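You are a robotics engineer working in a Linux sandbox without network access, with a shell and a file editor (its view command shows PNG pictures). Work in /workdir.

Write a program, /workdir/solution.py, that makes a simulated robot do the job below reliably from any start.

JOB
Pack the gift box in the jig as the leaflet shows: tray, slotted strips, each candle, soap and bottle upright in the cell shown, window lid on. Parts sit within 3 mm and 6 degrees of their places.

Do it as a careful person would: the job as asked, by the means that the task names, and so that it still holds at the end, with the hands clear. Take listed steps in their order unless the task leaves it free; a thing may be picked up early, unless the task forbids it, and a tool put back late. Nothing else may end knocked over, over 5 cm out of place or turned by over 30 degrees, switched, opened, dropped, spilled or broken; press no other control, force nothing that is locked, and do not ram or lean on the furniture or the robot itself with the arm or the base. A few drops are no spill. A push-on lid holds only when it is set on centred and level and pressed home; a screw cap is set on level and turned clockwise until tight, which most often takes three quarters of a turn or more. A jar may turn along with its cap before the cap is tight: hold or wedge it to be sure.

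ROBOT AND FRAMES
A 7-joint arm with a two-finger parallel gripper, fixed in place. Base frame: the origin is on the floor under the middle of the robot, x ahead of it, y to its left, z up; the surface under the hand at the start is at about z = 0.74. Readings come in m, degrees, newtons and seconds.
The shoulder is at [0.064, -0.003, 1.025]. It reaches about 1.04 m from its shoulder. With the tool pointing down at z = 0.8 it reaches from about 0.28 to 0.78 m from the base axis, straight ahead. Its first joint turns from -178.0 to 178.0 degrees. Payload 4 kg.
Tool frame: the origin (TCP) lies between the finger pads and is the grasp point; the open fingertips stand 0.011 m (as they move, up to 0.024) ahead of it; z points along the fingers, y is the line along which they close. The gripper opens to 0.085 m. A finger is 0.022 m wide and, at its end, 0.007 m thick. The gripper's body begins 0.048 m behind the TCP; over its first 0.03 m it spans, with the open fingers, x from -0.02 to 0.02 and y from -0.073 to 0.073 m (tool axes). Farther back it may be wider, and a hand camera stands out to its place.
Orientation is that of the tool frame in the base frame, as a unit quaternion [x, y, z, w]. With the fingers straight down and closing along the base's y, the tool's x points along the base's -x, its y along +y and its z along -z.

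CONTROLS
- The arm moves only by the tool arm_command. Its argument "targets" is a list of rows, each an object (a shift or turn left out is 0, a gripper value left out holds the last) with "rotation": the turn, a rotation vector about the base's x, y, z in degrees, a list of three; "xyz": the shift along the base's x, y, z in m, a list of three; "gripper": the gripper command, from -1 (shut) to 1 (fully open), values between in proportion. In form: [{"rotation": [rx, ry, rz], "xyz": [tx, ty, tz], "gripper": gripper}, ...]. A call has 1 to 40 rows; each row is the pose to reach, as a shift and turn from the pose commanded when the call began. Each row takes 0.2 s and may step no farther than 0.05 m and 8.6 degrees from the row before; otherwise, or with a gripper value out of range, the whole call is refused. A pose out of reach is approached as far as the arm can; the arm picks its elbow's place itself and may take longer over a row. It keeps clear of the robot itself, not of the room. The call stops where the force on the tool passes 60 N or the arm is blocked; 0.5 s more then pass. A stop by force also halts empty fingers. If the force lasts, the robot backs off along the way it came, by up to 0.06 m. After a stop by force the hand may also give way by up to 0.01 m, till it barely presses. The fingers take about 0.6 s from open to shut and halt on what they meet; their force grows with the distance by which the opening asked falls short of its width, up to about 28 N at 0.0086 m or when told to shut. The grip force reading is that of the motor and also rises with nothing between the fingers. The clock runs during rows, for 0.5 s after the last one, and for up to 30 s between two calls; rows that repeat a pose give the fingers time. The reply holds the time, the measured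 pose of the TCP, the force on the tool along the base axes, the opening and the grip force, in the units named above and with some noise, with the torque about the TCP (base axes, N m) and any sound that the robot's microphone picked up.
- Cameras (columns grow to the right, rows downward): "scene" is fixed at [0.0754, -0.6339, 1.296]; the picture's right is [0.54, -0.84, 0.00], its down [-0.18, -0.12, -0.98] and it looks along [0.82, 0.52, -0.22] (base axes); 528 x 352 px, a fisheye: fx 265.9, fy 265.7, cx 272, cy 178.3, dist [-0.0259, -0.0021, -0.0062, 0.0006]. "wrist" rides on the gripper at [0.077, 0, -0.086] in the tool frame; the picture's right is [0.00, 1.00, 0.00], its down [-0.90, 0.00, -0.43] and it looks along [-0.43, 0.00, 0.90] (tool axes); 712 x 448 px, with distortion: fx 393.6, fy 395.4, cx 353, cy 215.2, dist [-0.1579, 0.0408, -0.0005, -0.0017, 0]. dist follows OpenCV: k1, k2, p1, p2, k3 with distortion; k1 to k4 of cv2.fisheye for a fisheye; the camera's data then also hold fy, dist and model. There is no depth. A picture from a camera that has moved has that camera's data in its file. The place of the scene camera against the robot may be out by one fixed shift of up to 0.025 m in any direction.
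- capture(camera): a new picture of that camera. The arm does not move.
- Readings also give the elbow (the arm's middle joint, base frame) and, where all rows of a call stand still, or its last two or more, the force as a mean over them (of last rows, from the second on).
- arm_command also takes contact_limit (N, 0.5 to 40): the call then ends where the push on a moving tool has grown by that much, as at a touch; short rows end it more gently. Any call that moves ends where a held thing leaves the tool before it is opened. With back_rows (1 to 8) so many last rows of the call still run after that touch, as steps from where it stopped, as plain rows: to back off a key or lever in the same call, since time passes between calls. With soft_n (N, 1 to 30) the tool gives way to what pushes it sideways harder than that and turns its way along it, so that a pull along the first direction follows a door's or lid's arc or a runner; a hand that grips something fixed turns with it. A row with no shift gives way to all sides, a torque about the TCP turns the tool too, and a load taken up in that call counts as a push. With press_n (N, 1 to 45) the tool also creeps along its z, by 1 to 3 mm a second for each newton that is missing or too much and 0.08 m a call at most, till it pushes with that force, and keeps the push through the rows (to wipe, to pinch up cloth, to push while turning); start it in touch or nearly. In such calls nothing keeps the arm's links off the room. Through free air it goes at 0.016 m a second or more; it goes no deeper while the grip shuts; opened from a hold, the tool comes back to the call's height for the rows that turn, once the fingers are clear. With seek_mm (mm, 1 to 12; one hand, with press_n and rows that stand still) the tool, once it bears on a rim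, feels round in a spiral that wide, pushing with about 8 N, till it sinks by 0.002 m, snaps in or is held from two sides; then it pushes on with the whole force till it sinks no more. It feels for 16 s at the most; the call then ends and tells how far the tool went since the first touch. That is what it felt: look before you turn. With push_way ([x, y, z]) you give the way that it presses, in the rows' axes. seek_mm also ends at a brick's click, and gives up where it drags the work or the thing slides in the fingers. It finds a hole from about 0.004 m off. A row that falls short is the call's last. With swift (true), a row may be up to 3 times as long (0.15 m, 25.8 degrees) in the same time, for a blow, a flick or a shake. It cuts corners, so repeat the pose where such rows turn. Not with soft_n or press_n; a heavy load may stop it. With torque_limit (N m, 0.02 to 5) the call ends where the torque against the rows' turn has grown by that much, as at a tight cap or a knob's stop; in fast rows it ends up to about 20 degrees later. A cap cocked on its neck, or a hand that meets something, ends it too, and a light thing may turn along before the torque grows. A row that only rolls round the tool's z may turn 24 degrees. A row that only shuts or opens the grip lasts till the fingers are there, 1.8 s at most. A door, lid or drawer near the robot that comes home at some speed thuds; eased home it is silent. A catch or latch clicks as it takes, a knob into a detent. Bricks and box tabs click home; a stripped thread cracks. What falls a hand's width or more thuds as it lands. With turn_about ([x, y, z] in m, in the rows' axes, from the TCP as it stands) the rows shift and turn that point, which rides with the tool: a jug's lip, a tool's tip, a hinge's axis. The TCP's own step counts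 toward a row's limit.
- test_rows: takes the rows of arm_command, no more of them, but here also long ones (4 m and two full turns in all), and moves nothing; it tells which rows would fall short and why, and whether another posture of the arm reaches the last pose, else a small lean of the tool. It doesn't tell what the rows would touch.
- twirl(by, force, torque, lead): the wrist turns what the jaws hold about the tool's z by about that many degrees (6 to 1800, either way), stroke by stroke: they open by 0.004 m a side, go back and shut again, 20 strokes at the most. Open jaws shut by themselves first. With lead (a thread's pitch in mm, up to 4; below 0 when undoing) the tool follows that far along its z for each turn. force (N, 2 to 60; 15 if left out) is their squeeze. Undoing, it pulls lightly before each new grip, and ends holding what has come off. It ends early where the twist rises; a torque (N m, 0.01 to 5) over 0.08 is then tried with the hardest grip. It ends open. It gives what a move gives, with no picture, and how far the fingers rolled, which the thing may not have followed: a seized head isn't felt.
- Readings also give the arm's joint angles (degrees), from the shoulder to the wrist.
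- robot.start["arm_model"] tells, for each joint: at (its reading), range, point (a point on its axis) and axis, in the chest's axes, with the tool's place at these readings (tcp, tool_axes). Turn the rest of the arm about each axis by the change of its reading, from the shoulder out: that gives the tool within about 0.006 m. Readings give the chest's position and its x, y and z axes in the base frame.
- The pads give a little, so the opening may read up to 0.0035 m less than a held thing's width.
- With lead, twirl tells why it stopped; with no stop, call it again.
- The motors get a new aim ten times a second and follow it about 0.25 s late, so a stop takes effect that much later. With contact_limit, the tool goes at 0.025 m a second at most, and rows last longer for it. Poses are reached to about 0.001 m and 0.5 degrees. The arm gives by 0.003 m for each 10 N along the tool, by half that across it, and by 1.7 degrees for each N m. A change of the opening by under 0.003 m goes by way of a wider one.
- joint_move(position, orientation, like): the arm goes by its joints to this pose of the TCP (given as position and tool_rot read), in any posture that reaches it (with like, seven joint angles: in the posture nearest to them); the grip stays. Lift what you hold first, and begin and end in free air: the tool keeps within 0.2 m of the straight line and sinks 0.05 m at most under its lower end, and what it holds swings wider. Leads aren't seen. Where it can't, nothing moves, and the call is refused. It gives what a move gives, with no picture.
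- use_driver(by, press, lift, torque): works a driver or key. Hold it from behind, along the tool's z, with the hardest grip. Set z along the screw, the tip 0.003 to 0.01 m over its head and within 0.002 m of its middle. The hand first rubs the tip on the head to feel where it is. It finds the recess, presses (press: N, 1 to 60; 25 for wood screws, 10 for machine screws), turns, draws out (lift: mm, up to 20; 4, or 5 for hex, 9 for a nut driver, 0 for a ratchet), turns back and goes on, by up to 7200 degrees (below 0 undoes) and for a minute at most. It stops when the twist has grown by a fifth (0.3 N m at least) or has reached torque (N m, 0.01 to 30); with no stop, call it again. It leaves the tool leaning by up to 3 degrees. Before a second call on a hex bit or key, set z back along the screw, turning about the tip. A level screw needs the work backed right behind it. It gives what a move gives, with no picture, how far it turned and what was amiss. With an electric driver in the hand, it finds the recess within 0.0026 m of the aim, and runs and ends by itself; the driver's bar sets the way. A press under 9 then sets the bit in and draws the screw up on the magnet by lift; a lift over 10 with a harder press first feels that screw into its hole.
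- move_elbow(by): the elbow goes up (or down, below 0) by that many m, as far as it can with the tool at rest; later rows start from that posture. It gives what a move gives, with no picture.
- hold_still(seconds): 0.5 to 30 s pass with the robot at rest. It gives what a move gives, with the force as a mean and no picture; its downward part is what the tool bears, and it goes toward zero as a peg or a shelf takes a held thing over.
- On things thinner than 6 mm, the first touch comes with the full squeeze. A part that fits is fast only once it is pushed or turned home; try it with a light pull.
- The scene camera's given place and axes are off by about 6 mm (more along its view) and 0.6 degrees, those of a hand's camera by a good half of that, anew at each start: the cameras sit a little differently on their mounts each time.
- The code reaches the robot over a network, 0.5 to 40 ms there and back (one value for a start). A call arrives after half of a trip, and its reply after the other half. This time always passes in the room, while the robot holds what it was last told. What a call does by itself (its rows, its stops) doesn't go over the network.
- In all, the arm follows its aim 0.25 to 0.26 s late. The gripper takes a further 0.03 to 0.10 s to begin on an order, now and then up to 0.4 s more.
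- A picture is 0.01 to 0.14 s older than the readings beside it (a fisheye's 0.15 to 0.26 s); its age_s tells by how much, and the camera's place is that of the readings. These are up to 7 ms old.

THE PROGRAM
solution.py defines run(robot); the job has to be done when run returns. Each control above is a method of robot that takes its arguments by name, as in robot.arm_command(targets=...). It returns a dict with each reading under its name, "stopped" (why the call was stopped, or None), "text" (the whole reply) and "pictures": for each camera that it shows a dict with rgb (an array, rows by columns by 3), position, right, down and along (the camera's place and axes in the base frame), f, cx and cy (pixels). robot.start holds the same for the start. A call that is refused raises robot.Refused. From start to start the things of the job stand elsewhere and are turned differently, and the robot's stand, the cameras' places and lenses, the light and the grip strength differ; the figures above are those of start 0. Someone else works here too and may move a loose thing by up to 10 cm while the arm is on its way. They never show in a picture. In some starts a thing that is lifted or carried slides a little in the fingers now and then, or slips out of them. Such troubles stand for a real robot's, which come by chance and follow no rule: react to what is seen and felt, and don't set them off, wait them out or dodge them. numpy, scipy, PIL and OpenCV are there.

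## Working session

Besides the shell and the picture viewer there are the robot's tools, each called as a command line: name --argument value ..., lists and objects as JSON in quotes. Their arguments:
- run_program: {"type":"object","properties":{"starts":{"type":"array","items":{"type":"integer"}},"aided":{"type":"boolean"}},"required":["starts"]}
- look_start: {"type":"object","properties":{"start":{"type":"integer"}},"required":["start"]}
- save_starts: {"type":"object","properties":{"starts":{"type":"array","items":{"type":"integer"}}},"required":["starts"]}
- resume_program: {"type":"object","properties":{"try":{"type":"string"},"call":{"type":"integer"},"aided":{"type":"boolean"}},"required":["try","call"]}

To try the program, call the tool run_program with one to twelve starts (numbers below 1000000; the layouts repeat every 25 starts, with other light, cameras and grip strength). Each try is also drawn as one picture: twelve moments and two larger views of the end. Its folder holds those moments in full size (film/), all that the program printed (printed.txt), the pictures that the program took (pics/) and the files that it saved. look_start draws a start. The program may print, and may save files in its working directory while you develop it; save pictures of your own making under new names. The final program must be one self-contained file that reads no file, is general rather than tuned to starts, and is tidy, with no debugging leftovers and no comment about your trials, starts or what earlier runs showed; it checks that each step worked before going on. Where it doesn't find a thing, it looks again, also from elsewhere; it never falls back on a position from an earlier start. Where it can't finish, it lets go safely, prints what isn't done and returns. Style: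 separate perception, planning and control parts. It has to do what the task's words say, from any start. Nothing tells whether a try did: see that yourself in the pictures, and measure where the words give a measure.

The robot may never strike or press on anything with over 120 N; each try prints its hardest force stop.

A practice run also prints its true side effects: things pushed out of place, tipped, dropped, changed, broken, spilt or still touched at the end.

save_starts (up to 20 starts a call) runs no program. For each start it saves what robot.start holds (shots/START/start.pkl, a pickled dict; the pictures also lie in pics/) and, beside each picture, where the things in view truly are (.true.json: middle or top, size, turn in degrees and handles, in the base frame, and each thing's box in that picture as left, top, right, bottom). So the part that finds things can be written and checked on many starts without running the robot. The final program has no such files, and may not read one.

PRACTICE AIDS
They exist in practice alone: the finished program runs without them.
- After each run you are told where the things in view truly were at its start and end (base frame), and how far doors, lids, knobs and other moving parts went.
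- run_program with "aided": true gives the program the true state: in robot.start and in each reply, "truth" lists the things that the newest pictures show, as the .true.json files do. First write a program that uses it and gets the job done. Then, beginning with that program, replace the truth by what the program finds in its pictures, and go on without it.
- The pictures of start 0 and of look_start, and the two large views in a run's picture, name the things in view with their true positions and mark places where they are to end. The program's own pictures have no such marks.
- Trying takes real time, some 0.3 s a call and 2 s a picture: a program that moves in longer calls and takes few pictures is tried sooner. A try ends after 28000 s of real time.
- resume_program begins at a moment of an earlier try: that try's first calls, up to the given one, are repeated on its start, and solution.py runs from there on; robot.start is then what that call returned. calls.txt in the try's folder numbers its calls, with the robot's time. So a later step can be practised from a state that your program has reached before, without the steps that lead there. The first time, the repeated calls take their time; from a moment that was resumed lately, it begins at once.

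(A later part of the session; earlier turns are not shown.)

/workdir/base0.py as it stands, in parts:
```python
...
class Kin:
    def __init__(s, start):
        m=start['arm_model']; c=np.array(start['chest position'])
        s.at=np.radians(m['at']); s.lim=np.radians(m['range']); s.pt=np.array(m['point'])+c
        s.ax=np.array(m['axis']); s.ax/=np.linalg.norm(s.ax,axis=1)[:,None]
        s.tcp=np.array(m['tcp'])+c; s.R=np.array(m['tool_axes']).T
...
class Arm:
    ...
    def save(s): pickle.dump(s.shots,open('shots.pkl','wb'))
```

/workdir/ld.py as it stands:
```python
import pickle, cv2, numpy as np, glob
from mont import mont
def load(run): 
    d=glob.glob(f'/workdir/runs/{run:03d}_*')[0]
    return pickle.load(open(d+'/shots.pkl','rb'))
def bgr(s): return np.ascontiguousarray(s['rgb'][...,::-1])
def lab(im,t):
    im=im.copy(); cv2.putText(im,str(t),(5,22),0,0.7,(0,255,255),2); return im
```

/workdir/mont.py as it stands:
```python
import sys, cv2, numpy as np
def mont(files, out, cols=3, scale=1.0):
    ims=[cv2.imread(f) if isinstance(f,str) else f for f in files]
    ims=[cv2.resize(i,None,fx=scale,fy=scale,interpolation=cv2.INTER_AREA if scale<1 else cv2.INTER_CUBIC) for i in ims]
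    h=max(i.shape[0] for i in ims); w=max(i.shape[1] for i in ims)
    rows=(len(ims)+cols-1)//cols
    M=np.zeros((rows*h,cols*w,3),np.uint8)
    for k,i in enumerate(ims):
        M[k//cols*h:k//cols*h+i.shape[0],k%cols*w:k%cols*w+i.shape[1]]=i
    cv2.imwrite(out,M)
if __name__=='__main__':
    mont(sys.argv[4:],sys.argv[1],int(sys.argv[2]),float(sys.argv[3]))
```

View /workdir/v/a.png

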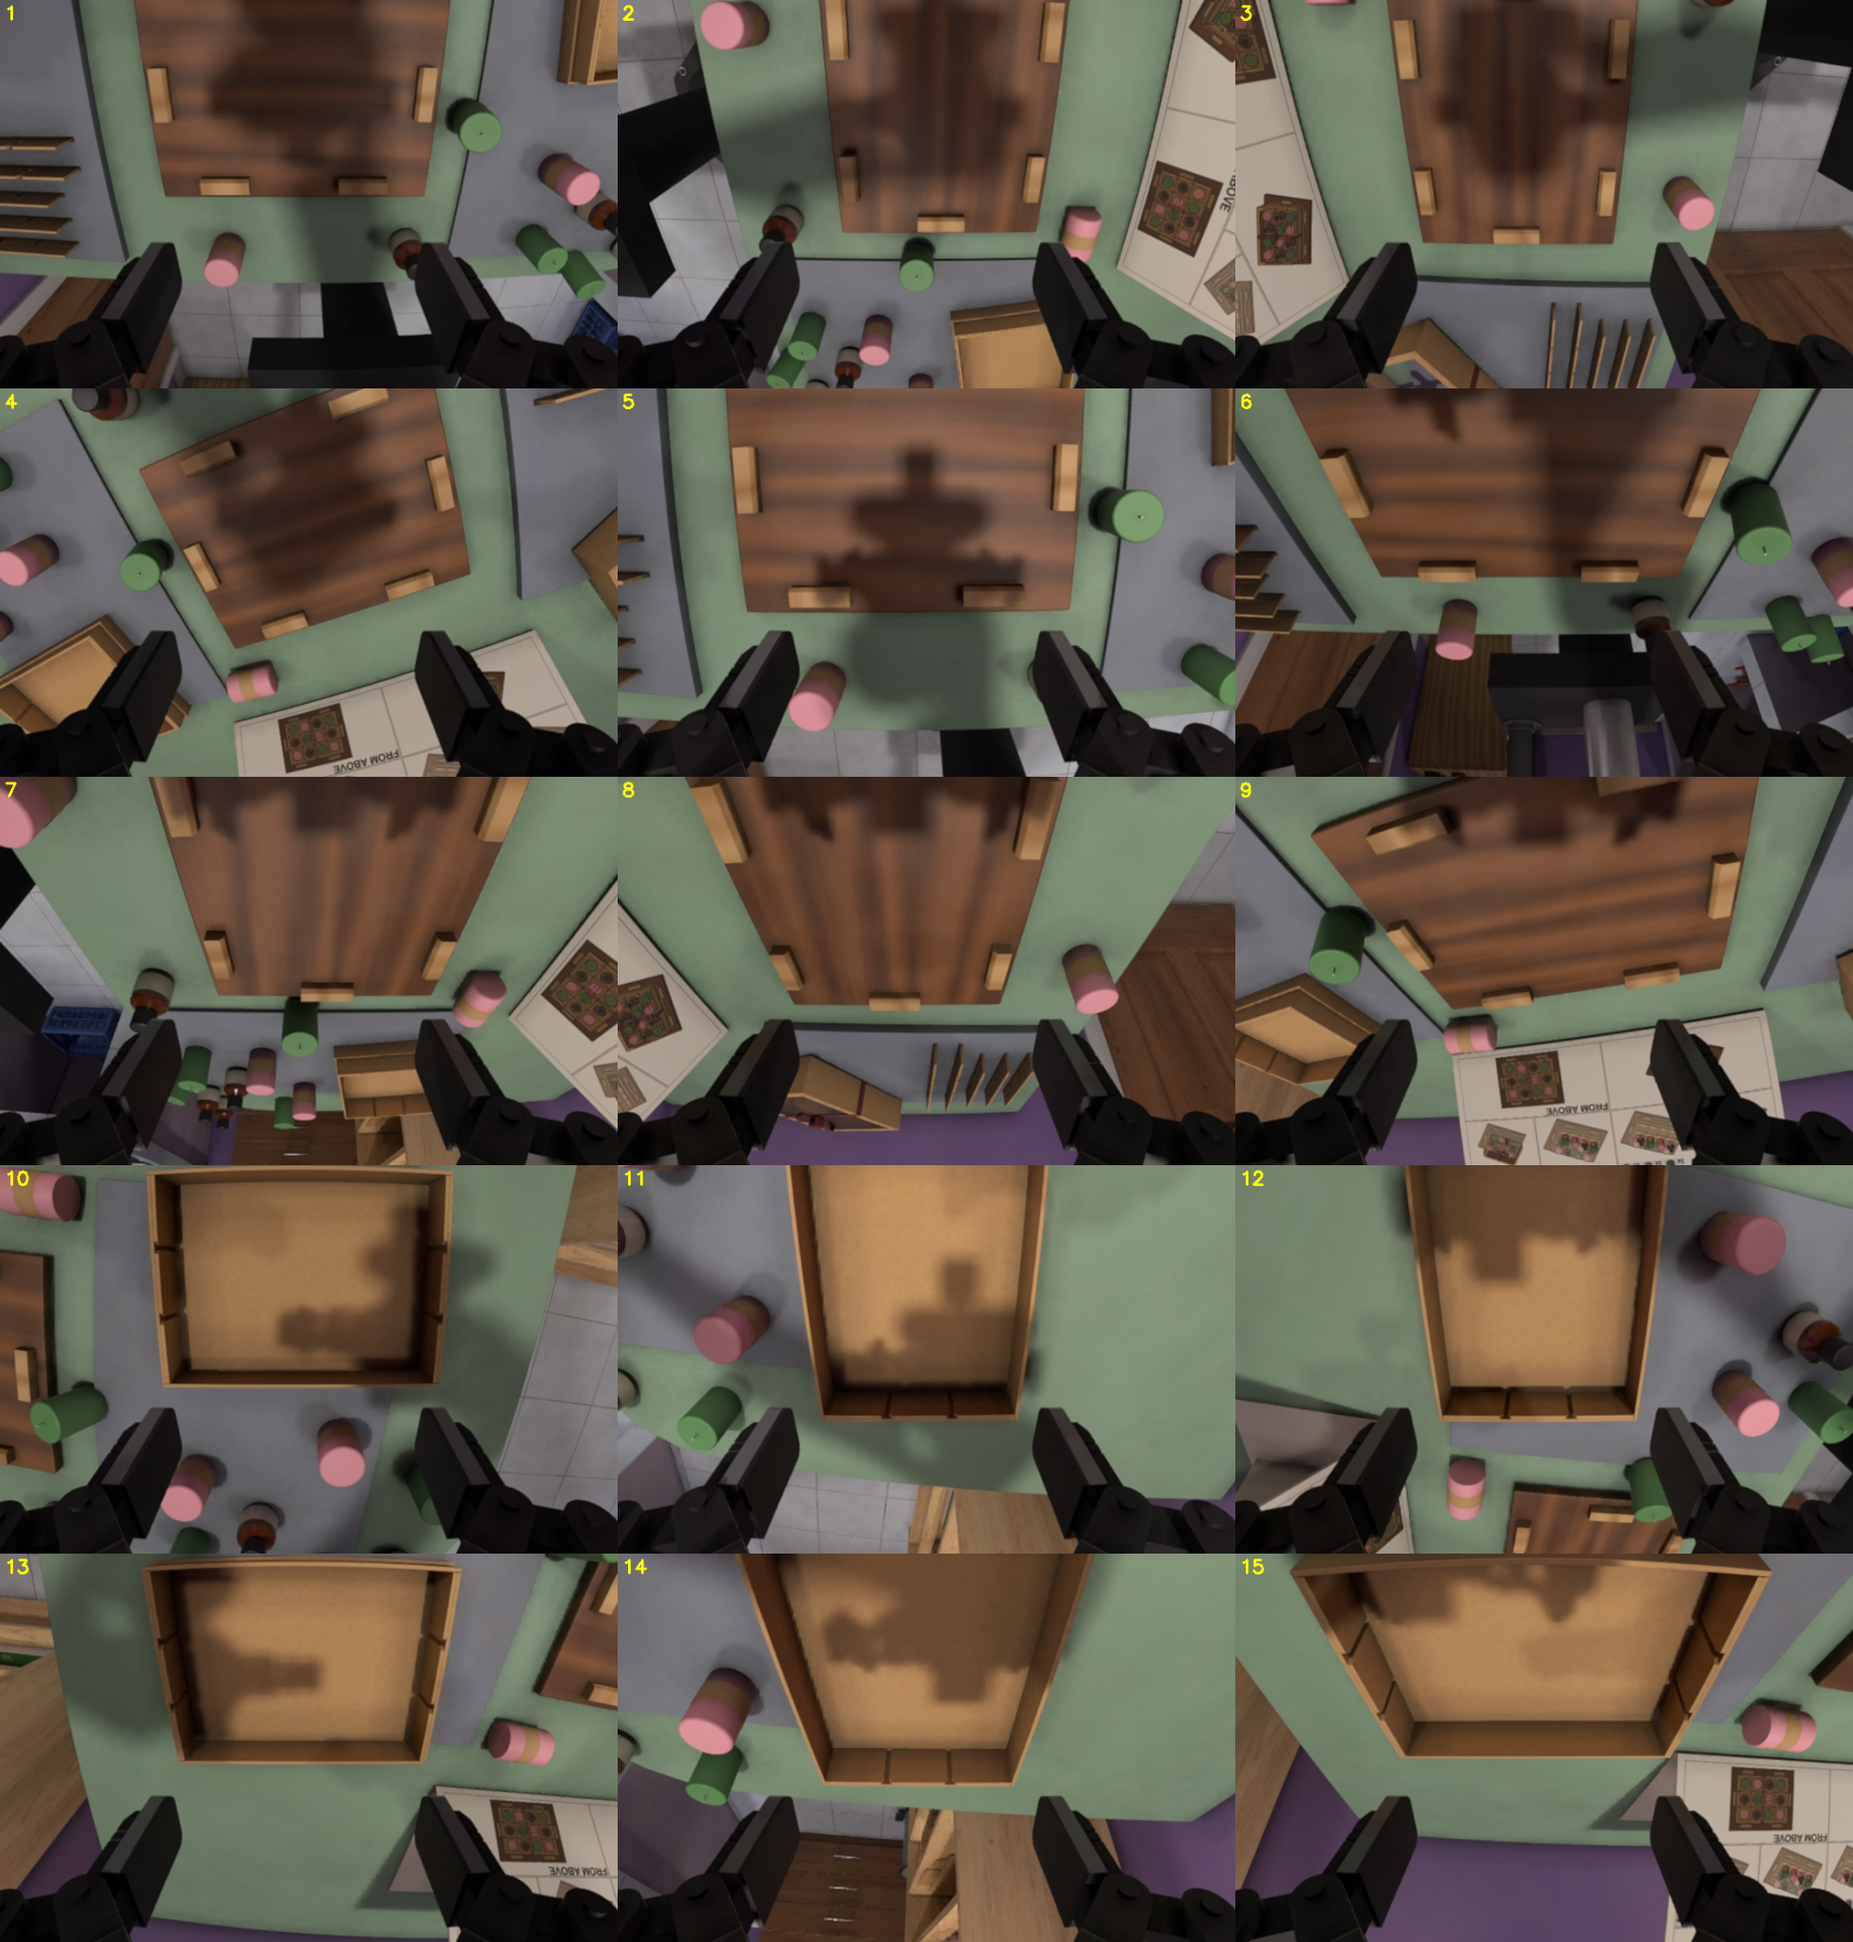

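View /workdir/v/b.png

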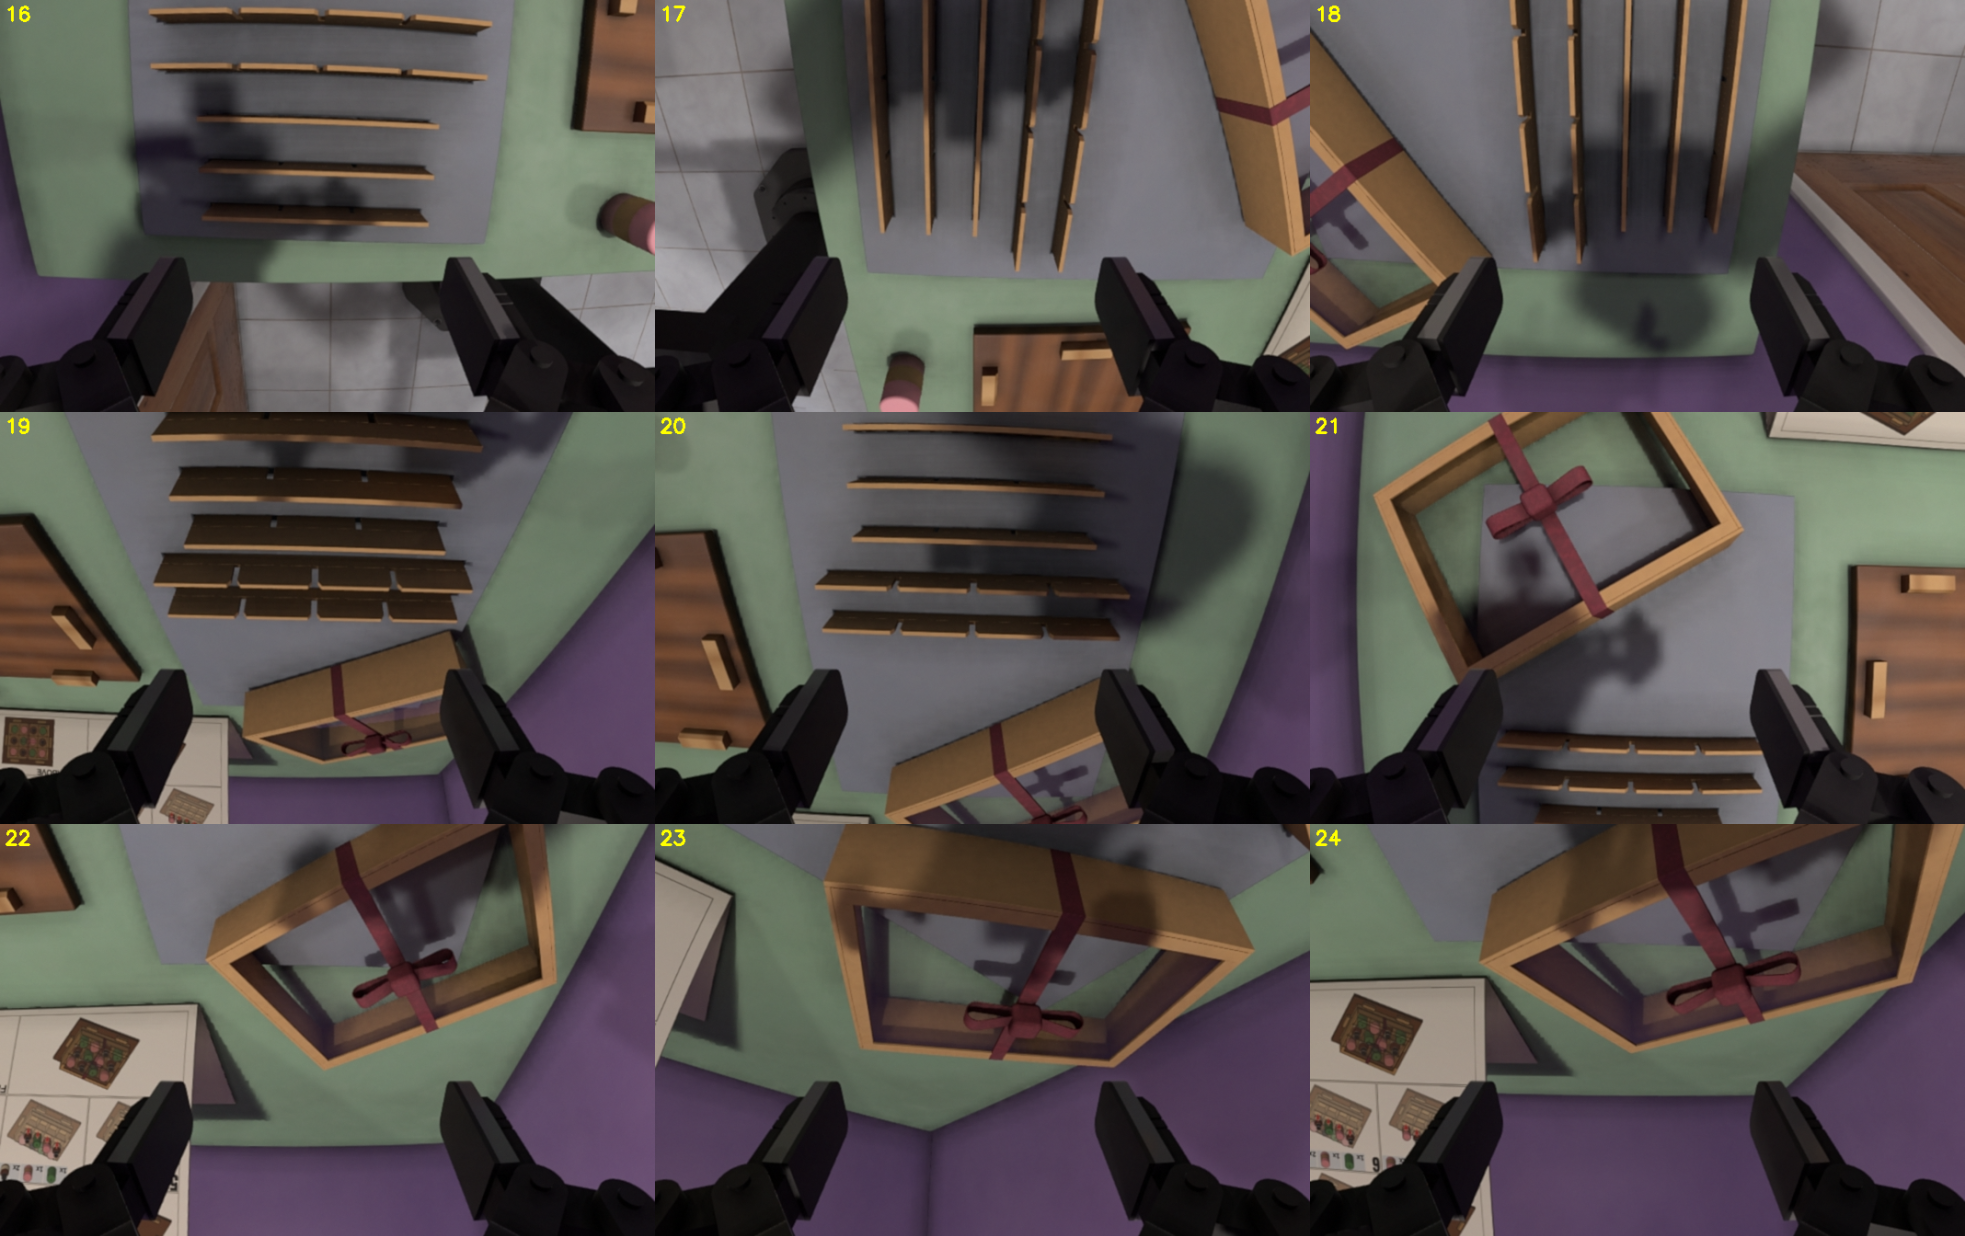

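```bash
cd /workdir; cat > geo.py <<'E'
import numpy as np, cv2
from scipy.spatial.transform import Rotation as Rot
from scipy.ndimage import map_coordinates
from scipy.optimize import least_squares
from ld import *
np.set_printoptions(precision=4,suppress=True,linewidth=160)
def camRC(s,cal=np.zeros(6)):
    R=np.array([s['right'],s['down'],s['along']]).T
    U,_,V=np.linalg.svd(R); R=U@V
    return R@Rot.from_rotvec(cal[3:6]).as_matrix(), np.array(s['position'])+R@cal[:3]
def proj(s,X,cal=np.zeros(6)):
    R,c=camRC(s,cal); Y=(np.asarray(X,float)-c)@R
    z=np.maximum(Y[...,2],1e-3); x=Y[...,0]/z; y=Y[...,1]/z; r2=x*x+y*y
    k1,k2,p1,p2,k3=s['dist']; r2c=np.minimum(r2,3); d=1+k1*r2c+k2*r2c**2
    xd=x*d+2*p1*x*y+p2*(r2+2*x*x); yd=y*d+p1*(r2+2*y*y)+2*p2*x*y
    e=cal[6:] if len(cal)>6 else np.zeros(4)
    return np.stack([s['f']*(1+e[0])*xd*(1+e[3]*r2c)+s['cx']+e[1],s['fy']*(1+e[0])*yd*(1+e[3]*r2c)+s['cy']+e[2]],-1)
def ray(s,uv,cal=np.zeros(6)):
    R,c=camRC(s,cal); K=np.array([[s['f'],0,s['cx']],[0,s['fy'],s['cy']],[0,0,1]])
    n=cv2.undistortPointsIter(np.asarray(uv,float).reshape(-1,1,2),K,np.array(s['dist'],float),None,None,(3,50,1e-9)).reshape(-1,2)
    return c,np.c_[n,np.ones(len(n))]@R.T
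def onz(s,uv,z,cal=np.zeros(6)):
    c,d=ray(s,uv,cal); return c+d*((z-c[2])/d[:,2])[:,None]
def plane(s,o,ex,ey,w,h,res,cal=np.zeros(6),grid=0):
    u=np.arange(-w/2,w/2,res); v=np.arange(-h/2,h/2,res); U,V=np.meshgrid(u,v)
    X=np.array(o)+U[...,None]*np.array(ex)+V[...,None]*np.array(ey)
    P=proj(s,X,cal).astype(np.float32)
    im=cv2.remap(bgr(s),P[...,0],P[...,1],cv2.INTER_CUBIC)
    if grid:
        for k in np.arange(-40,41)*grid:
            x=int(round((k+w/2)/res)); y=int(round((k+h/2)/res))
            for kk in np.arange(-40,41)*grid:
                yy=int(round((kk+h/2)/res))
                if 0<=x<im.shape[1] and 0<=yy<im.shape[0]: im[yy,x]=(255,255,0) if abs(k)>1e-6 and abs(kk)>1e-6 else (255,255,255)
    return im
def pose(x): 
    return Rot.from_rotvec([x[4],x[5],0]).as_matrix()@Rot.from_rotvec([0,0,x[3]]).as_matrix(), np.array(x[:3])
def samples(segs,n):
    A=np.array([s[0] for s in segs],float);B=np.array([s[1] for s in segs],float)
    t=(np.arange(n)+0.5)/n*0.9+0.05
    P=A[:,None]+(B-A)[:,None]*t[None,:,None]; D=np.repeat((B-A)[:,None],n,1)
    D=D/np.linalg.norm(D,axis=-1,keepdims=True)
    return P.reshape(-1,3),D.reshape(-1,3)
def fmask(s):
    m=np.ones(s['rgb'].shape[:2],np.uint8)
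    cv2.fillPoly(m,[np.array([[0,360],[70,350],[170,270],[218,270],[222,350],[190,448],[0,448]]),np.array([[712,360],[620,350],[520,270],[470,270],[468,350],[500,448],[712,448]])],0)
    m[:4]=0;m[-4:]=0;m[:,:4]=0;m[:,-4:]=0
    return m
def find(s,X,D,cal,rng,w=(1,1,1),pol=None,thr=2):
    p=proj(s,X,cal); t=proj(s,X+D*1e-3,cal)-p; t/=np.linalg.norm(t,axis=1,keepdims=True)+1e-9; n=np.c_[-t[:,1],t[:,0]]
    k=np.arange(-rng-0.5,rng+0.51,0.25)
    im=s.setdefault('fl',s['rgb'].astype(np.float32))
    prof=0
    for a in (-2,-1,0,1,2):
        Q=(p[:,None]+n[:,None]*k[None,:,None]+t[:,None]*a).astype(np.float32)
        prof=prof+cv2.remap(im,Q[...,0],Q[...,1],cv2.INTER_CUBIC)/5
    g=prof[:,4:]-prof[:,:-4]; kk=k[2:-2]
    G=np.linalg.norm(g,axis=2) if pol is None else np.einsum('nkc,nc->nk',g,pol)
    i=np.clip(G.argmax(1),1,len(kk)-2); r=np.arange(len(p))
    a,b,c=G[r,i-1],G[r,i],G[r,i+1]
    off=kk[i]+0.25*0.5*(a-c)/np.minimum(a-2*b+c,-1e-6)
    m=fmask(s); pi=np.round(p).astype(int); ins=(pi[:,0]>=0)&(pi[:,0]<712)&(pi[:,1]>=0)&(pi[:,1]<448)
    ok=ins&(b>=a)&(b>=c)&(b>thr); ok[ins]&=m[pi[ins,1],pi[ins,0]]>0
    return p+n*off[:,None],n,ok
def draw(s,X,cal,sc=2,im=None,col=(0,255,255)):
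    if im is None: im=cv2.resize(bgr(s),None,fx=sc,fy=sc,interpolation=cv2.INTER_CUBIC)
    for u,v in proj(s,X,cal):
        if 0<=u<712 and 0<=v<448: cv2.circle(im,(int(round(((u+.5)*sc-.5)*16)),int(round(((v+.5)*sc-.5)*16))),12,col,-1,cv2.LINE_AA,4)
    return im
E
python3 -c "
from geo import *
S=load(5)
mont([plane(S[i],[0.555,0.135,0.752],[0,-1,0],[-1,0,0],0.36,0.28,0.0005,grid=0.01) for i in (1,2,3,4,5,9)],'v/a.png',2)
# triangulate a few
"
```

```text
(no output)
```

View /workdir/v/a.png

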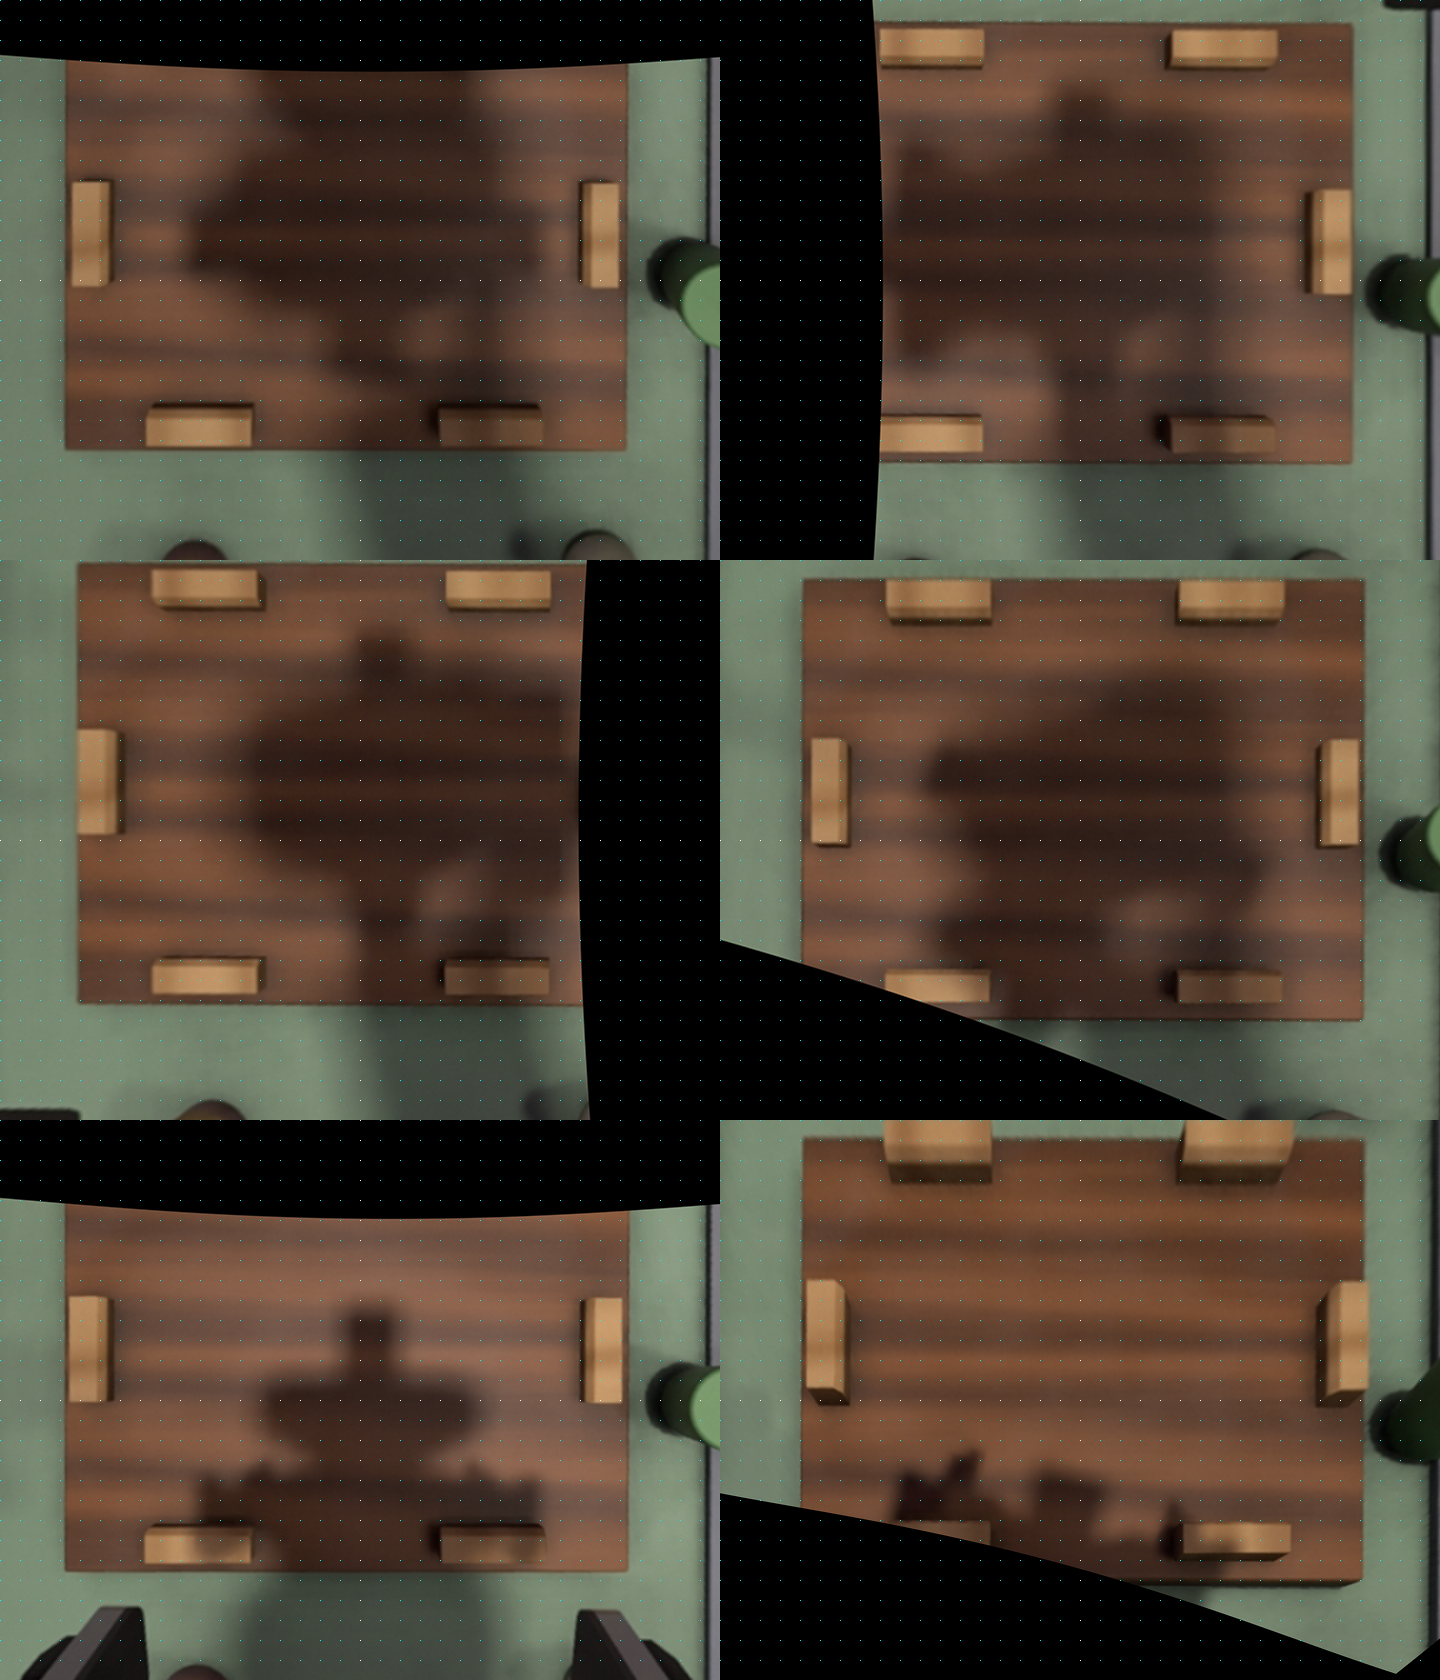

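```bash
cd /workdir; cat > fitjig.py <<'E'
from geo import *
S=load(5); V=[S[i] for i in range(1,10)]
# jig frame: x long axis
def segs(d,which):
    L,W,h,bl,ox,oy,px=d
    out=[]
    c=[(-L,-W),(L,-W),(L,W),(-L,W)]
    for i in range(4): out.append(((*c[i],0),(*c[(i+1)%4],0)))
    if which:
      for sx in(-1,1):
        out.append(((sx*ox,-sx*bl,h),(sx*ox,sx*bl,h)))
        for sy in(-1,1):
            out.append(((sx*px+sy*bl,sy*oy,h),(sx*px-sy*bl,sy*oy,h)))
            out.append(((sx*ox,sy*bl,h),(sx*(ox-0.012),sy*bl,h))[::sx*sy])
            for e in (-1,1): out.append(((sx*px+e*bl,sy*(oy-0.012),h),(sx*px+e*bl,sy*oy,h))[::e*sy])
    return out
x=np.r_[np.zeros(6),0.575,0.138,0.752,-np.pi/2,0,0, 0.14,0.11,0.01,0.025,0.132,0.102,0.072]
def pts(x,which):
    s=segs(x[12:19],which); P,D=samples(s[:4],40)
    if which: P2,D2=samples(s[4:],6); P=np.r_[P,P2];D=np.r_[D,D2]
    R,t=pose(x[6:12]); return P@R.T+t,D@R.T
for rng,which in [(14,0),(8,0),(3,0),(5,1),(3,1),(2,1),(1.5,1)]:
    P,D=pts(x,which); obs=[]
    for s in V:
        R,c=camRC(s,x[:6]); out=np.cross(D,[0,0,1]); 
        pol=np.tile([-1,1.,0],(len(P),1)); pol[160:]=[-.5,-.5,-.3]
        q,n,ok=find(s,P,D,x[:6],rng,pol=pol,thr=4)
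        vis=((c-P)*out).sum(1)<0
        if rng<4: ok&=vis
        obs.append((q,n,ok))
    x0=x.copy()
    def res(x):
        P,D=pts(x,which)
        return np.concatenate([(((proj(s,P,x[:6])-q)*n).sum(1))[ok] for s,(q,n,ok) in zip(V,obs)]+[(x-x0)*5])
    r=least_squares(res,x,loss='cauchy',f_scale=max(0.2,rng/6),x_scale=1e-3); x=r.x
    print(rng,len(r.fun),np.median(np.abs(r.fun)),x[:3]*1000,np.degrees(x[3:6]),x[6:9],np.degrees(x[9:12]),x[12:]*1000)
np.save('x5.npy',x)
P,D=pts(x,1)
mont([draw(V[i],P,x[:6],1.4) for i in (0,1,3,4,5,8)],'v/a.png',2)
E
python3 fitjig.py
```

```text
14 1063 0.19671885716990684 [2.0981 1.0232 3.8452] [0.0194 0.3409 0.1223] [0.5779 0.1373 0.7529] [-90.1771   0.0326  -0.1439] [138.6733 108.8564  10.      25.     132.     102.      72.    ]
8 1054 0.17164442342544875 [2.1711 0.7286 3.6934] [-0.0231  0.3326  0.1095] [0.578  0.1374 0.7526] [-90.1656   0.0448  -0.1068] [138.8844 109.0224  10.      25.     132.     102.      72.    ]
3 989 0.14947554033624783 [2.0761 0.4671 2.9094] [-0.0833  0.3577  0.0756] [0.5781 0.1374 0.7525] [-90.1121   0.0615  -0.0766] [139.2535 109.3122  10.      25.     132.     102.      72.    ]
5 1683 0.17247285241040505 [2.2513 0.5163 3.4484] [-0.0566  0.3371  0.0555] [0.578  0.1374 0.7523] [-90.1208   0.0346  -0.0918] [139.094  109.1774  12.6633  24.7989 129.8996 100.4835  69.6717]
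3 1507 0.16118073393803112 [2.1746 0.408  2.7853] [-0.0924  0.3507  0.0455] [0.5781 0.1375 0.7525] [-90.1042   0.0182  -0.082 ] [139.3069 109.3452  12.7503  24.733  130.0668 100.5713  69.9124]
2 1500 0.16039886776953172 [2.1568 0.3487 2.9023] [-0.0957  0.3553  0.0361] [0.5781 0.1375 0.7524] [-90.0892   0.0184  -0.0809] [139.2684 109.335   12.7884  24.7152 130.0159 100.5519  69.8917]
1.5 1498 0.15605901242730785 [2.1569 0.3254 2.9526] [-0.0968  0.357   0.031 ] [0.5781 0.1375 0.7524] [-90.0811   0.0169  -0.0814] [139.2578 109.3326  12.807   24.7091 129.9951 100.5468  69.8853]
```

View /workdir/v/a.png

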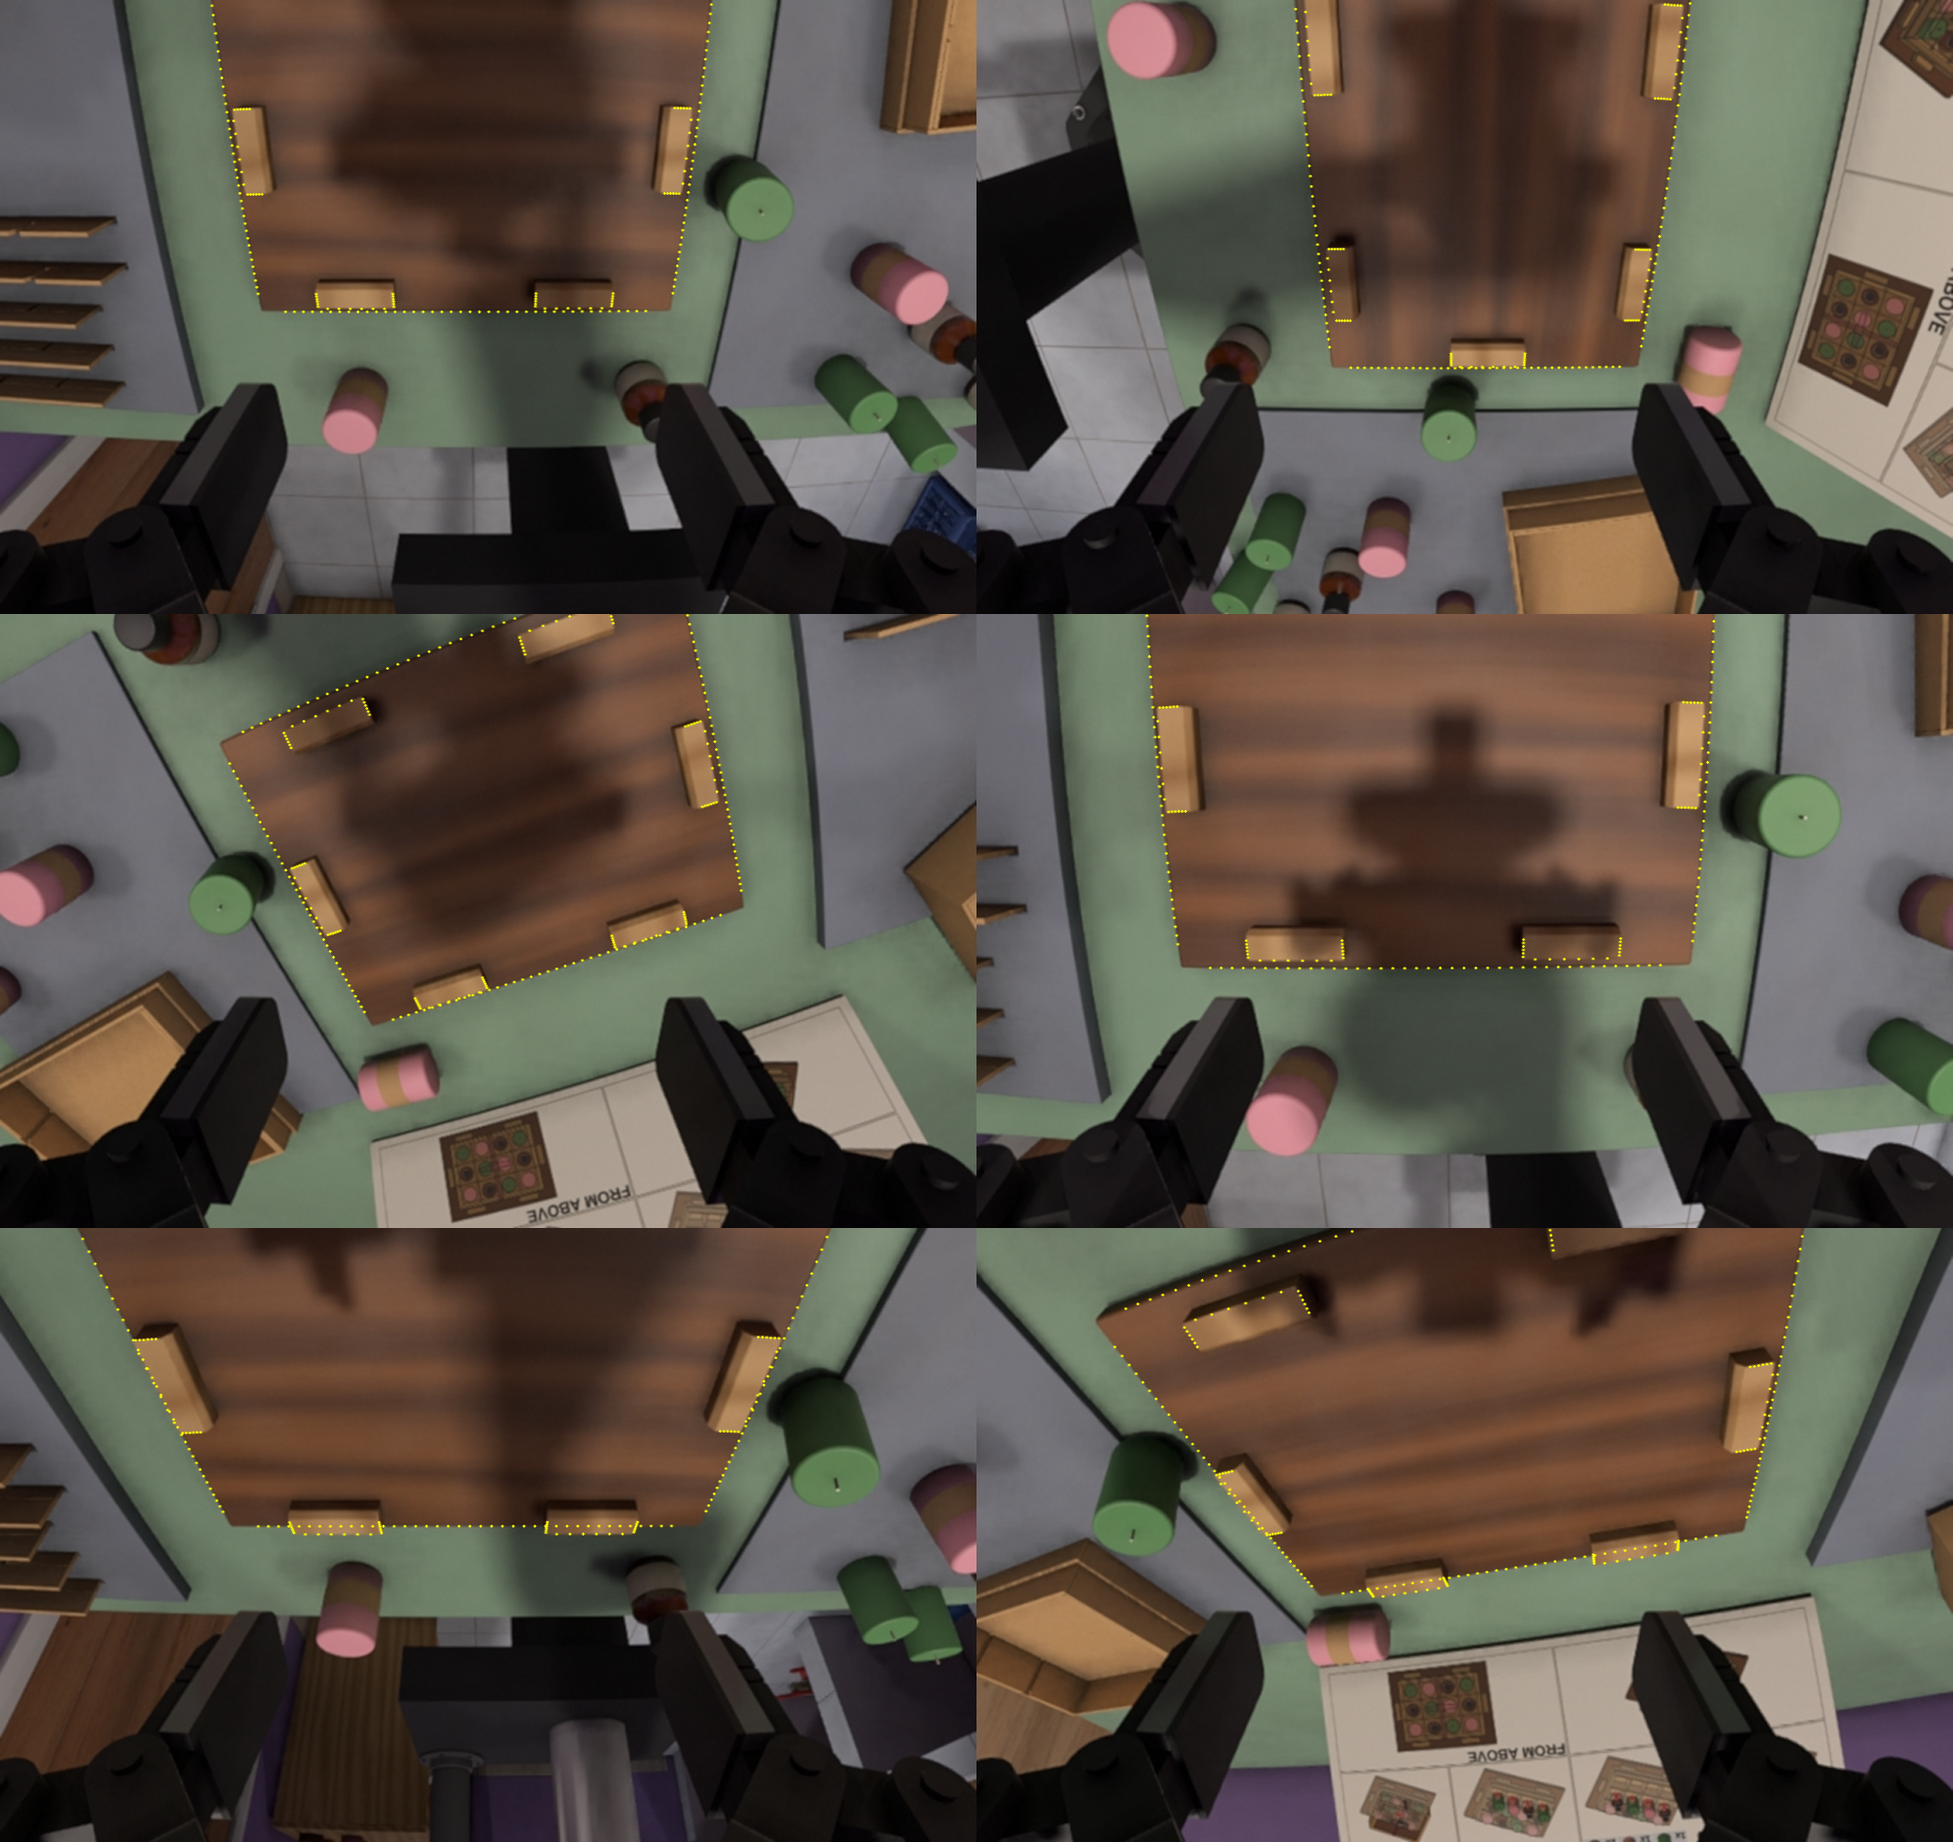

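```bash
cd /workdir; cat >> fitjig.py <<'E'
xx=np.r_[x,np.zeros(4)]
def res(z):
    P,D=pts(z,1); cal=np.r_[z[:6],z[19],z[20]*400,z[21]*400,z[22]]
    return np.concatenate([(((proj(s,P,cal)-q)*n).sum(1))[ok] for s,(q,n,ok) in zip(V,obs)])
r=least_squares(res,xx,loss='cauchy',f_scale=0.3,x_scale=1e-3); z=r.x
print(np.median(np.abs(r.fun)),z[:3]*1000,np.degrees(z[3:6]),z[6:9],np.degrees(z[9:12]),z[12:19]*1000,z[19],z[20:22]*400,z[22])
for s,(q,n,ok) in zip(V,obs):
    def rr(d):
        P,D=pts(x,1); return (((proj(s,P+[d[0],d[1],0],x[:6])-q)*n).sum(1))[ok]
    r=least_squares(rr,np.zeros(2),loss='cauchy',f_scale=0.3,x_scale=1e-3); print(s['age_s'],r.x*1000,np.median(np.abs(rr([0,0]))),np.median(np.abs(r.fun)))
E
python3 fitjig.py | tail -10
python3 -c "
from geo import *
S=load(5); cal=np.load('x5.npy')[:6]
a=np.radians(-82); ex=np.array([np.cos(a),np.sin(a),0]); ey=np.array([np.sin(a),-np.cos(a),0])
mont([plane(S[i],[0.694,-0.23,0.786],ex,ey,0.25,0.19,0.00025,cal,grid=0.01) for i in (10,13,14,15)],'v/a.png',2)
c=np.array([0.694,-0.23,0.766])
mont([plane(S[14],c+ex*0.107,ey,[0,0,-1],0.18,0.06,0.0001,cal,grid=0.005),plane(S[12],c-ex*0.107,ey,[0,0,-1],0.18,0.06,0.0001,cal,grid=0.005),plane(load(4)[0] if 0 else S[15],c+ex*0.107,ey,[0,0,-1],0.18,0.06,0.0001,cal,grid=0.005)],'v/b.png',1)
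"
```

```text
0.15205185027662424 [2.0349 0.1807 3.3689] [-0.1351  0.1471  0.0647] [0.5782 0.1375 0.7525] [-90.13     0.0345  -0.0955] [139.5365 109.5209  12.7224  24.7633 130.2727 100.7502  70.0438] -0.0022576024767065953 [-1.6365 -0.1099] -0.004277020354299896
0.032 [ 0.3689 -0.0314] 0.18613671126344675 0.11107363916080878
0.033 [-0.051   0.0959] 0.12985225549171867 0.1029971766151219
0.024 [0.2018 0.0462] 0.17999258462239648 0.10368614466469674
0.02 [ 0.098  -0.0078] 0.14610646954016193 0.1361118493673122
0.031 [-0.0248 -0.1615] 0.14649231221680498 0.08795848985977855
0.022 [ 0.0497 -0.0052] 0.12392681375226522 0.1182407641244561
0.04 [-0.2417  0.1498] 0.23321718041239323 0.20837273701505
0.026 [-0.2276  0.1777] 0.2410747688919235 0.15299377162341377
0.032 [ 0.1114 -0.0039] 0.1315862230675821 0.1275751907092003
```

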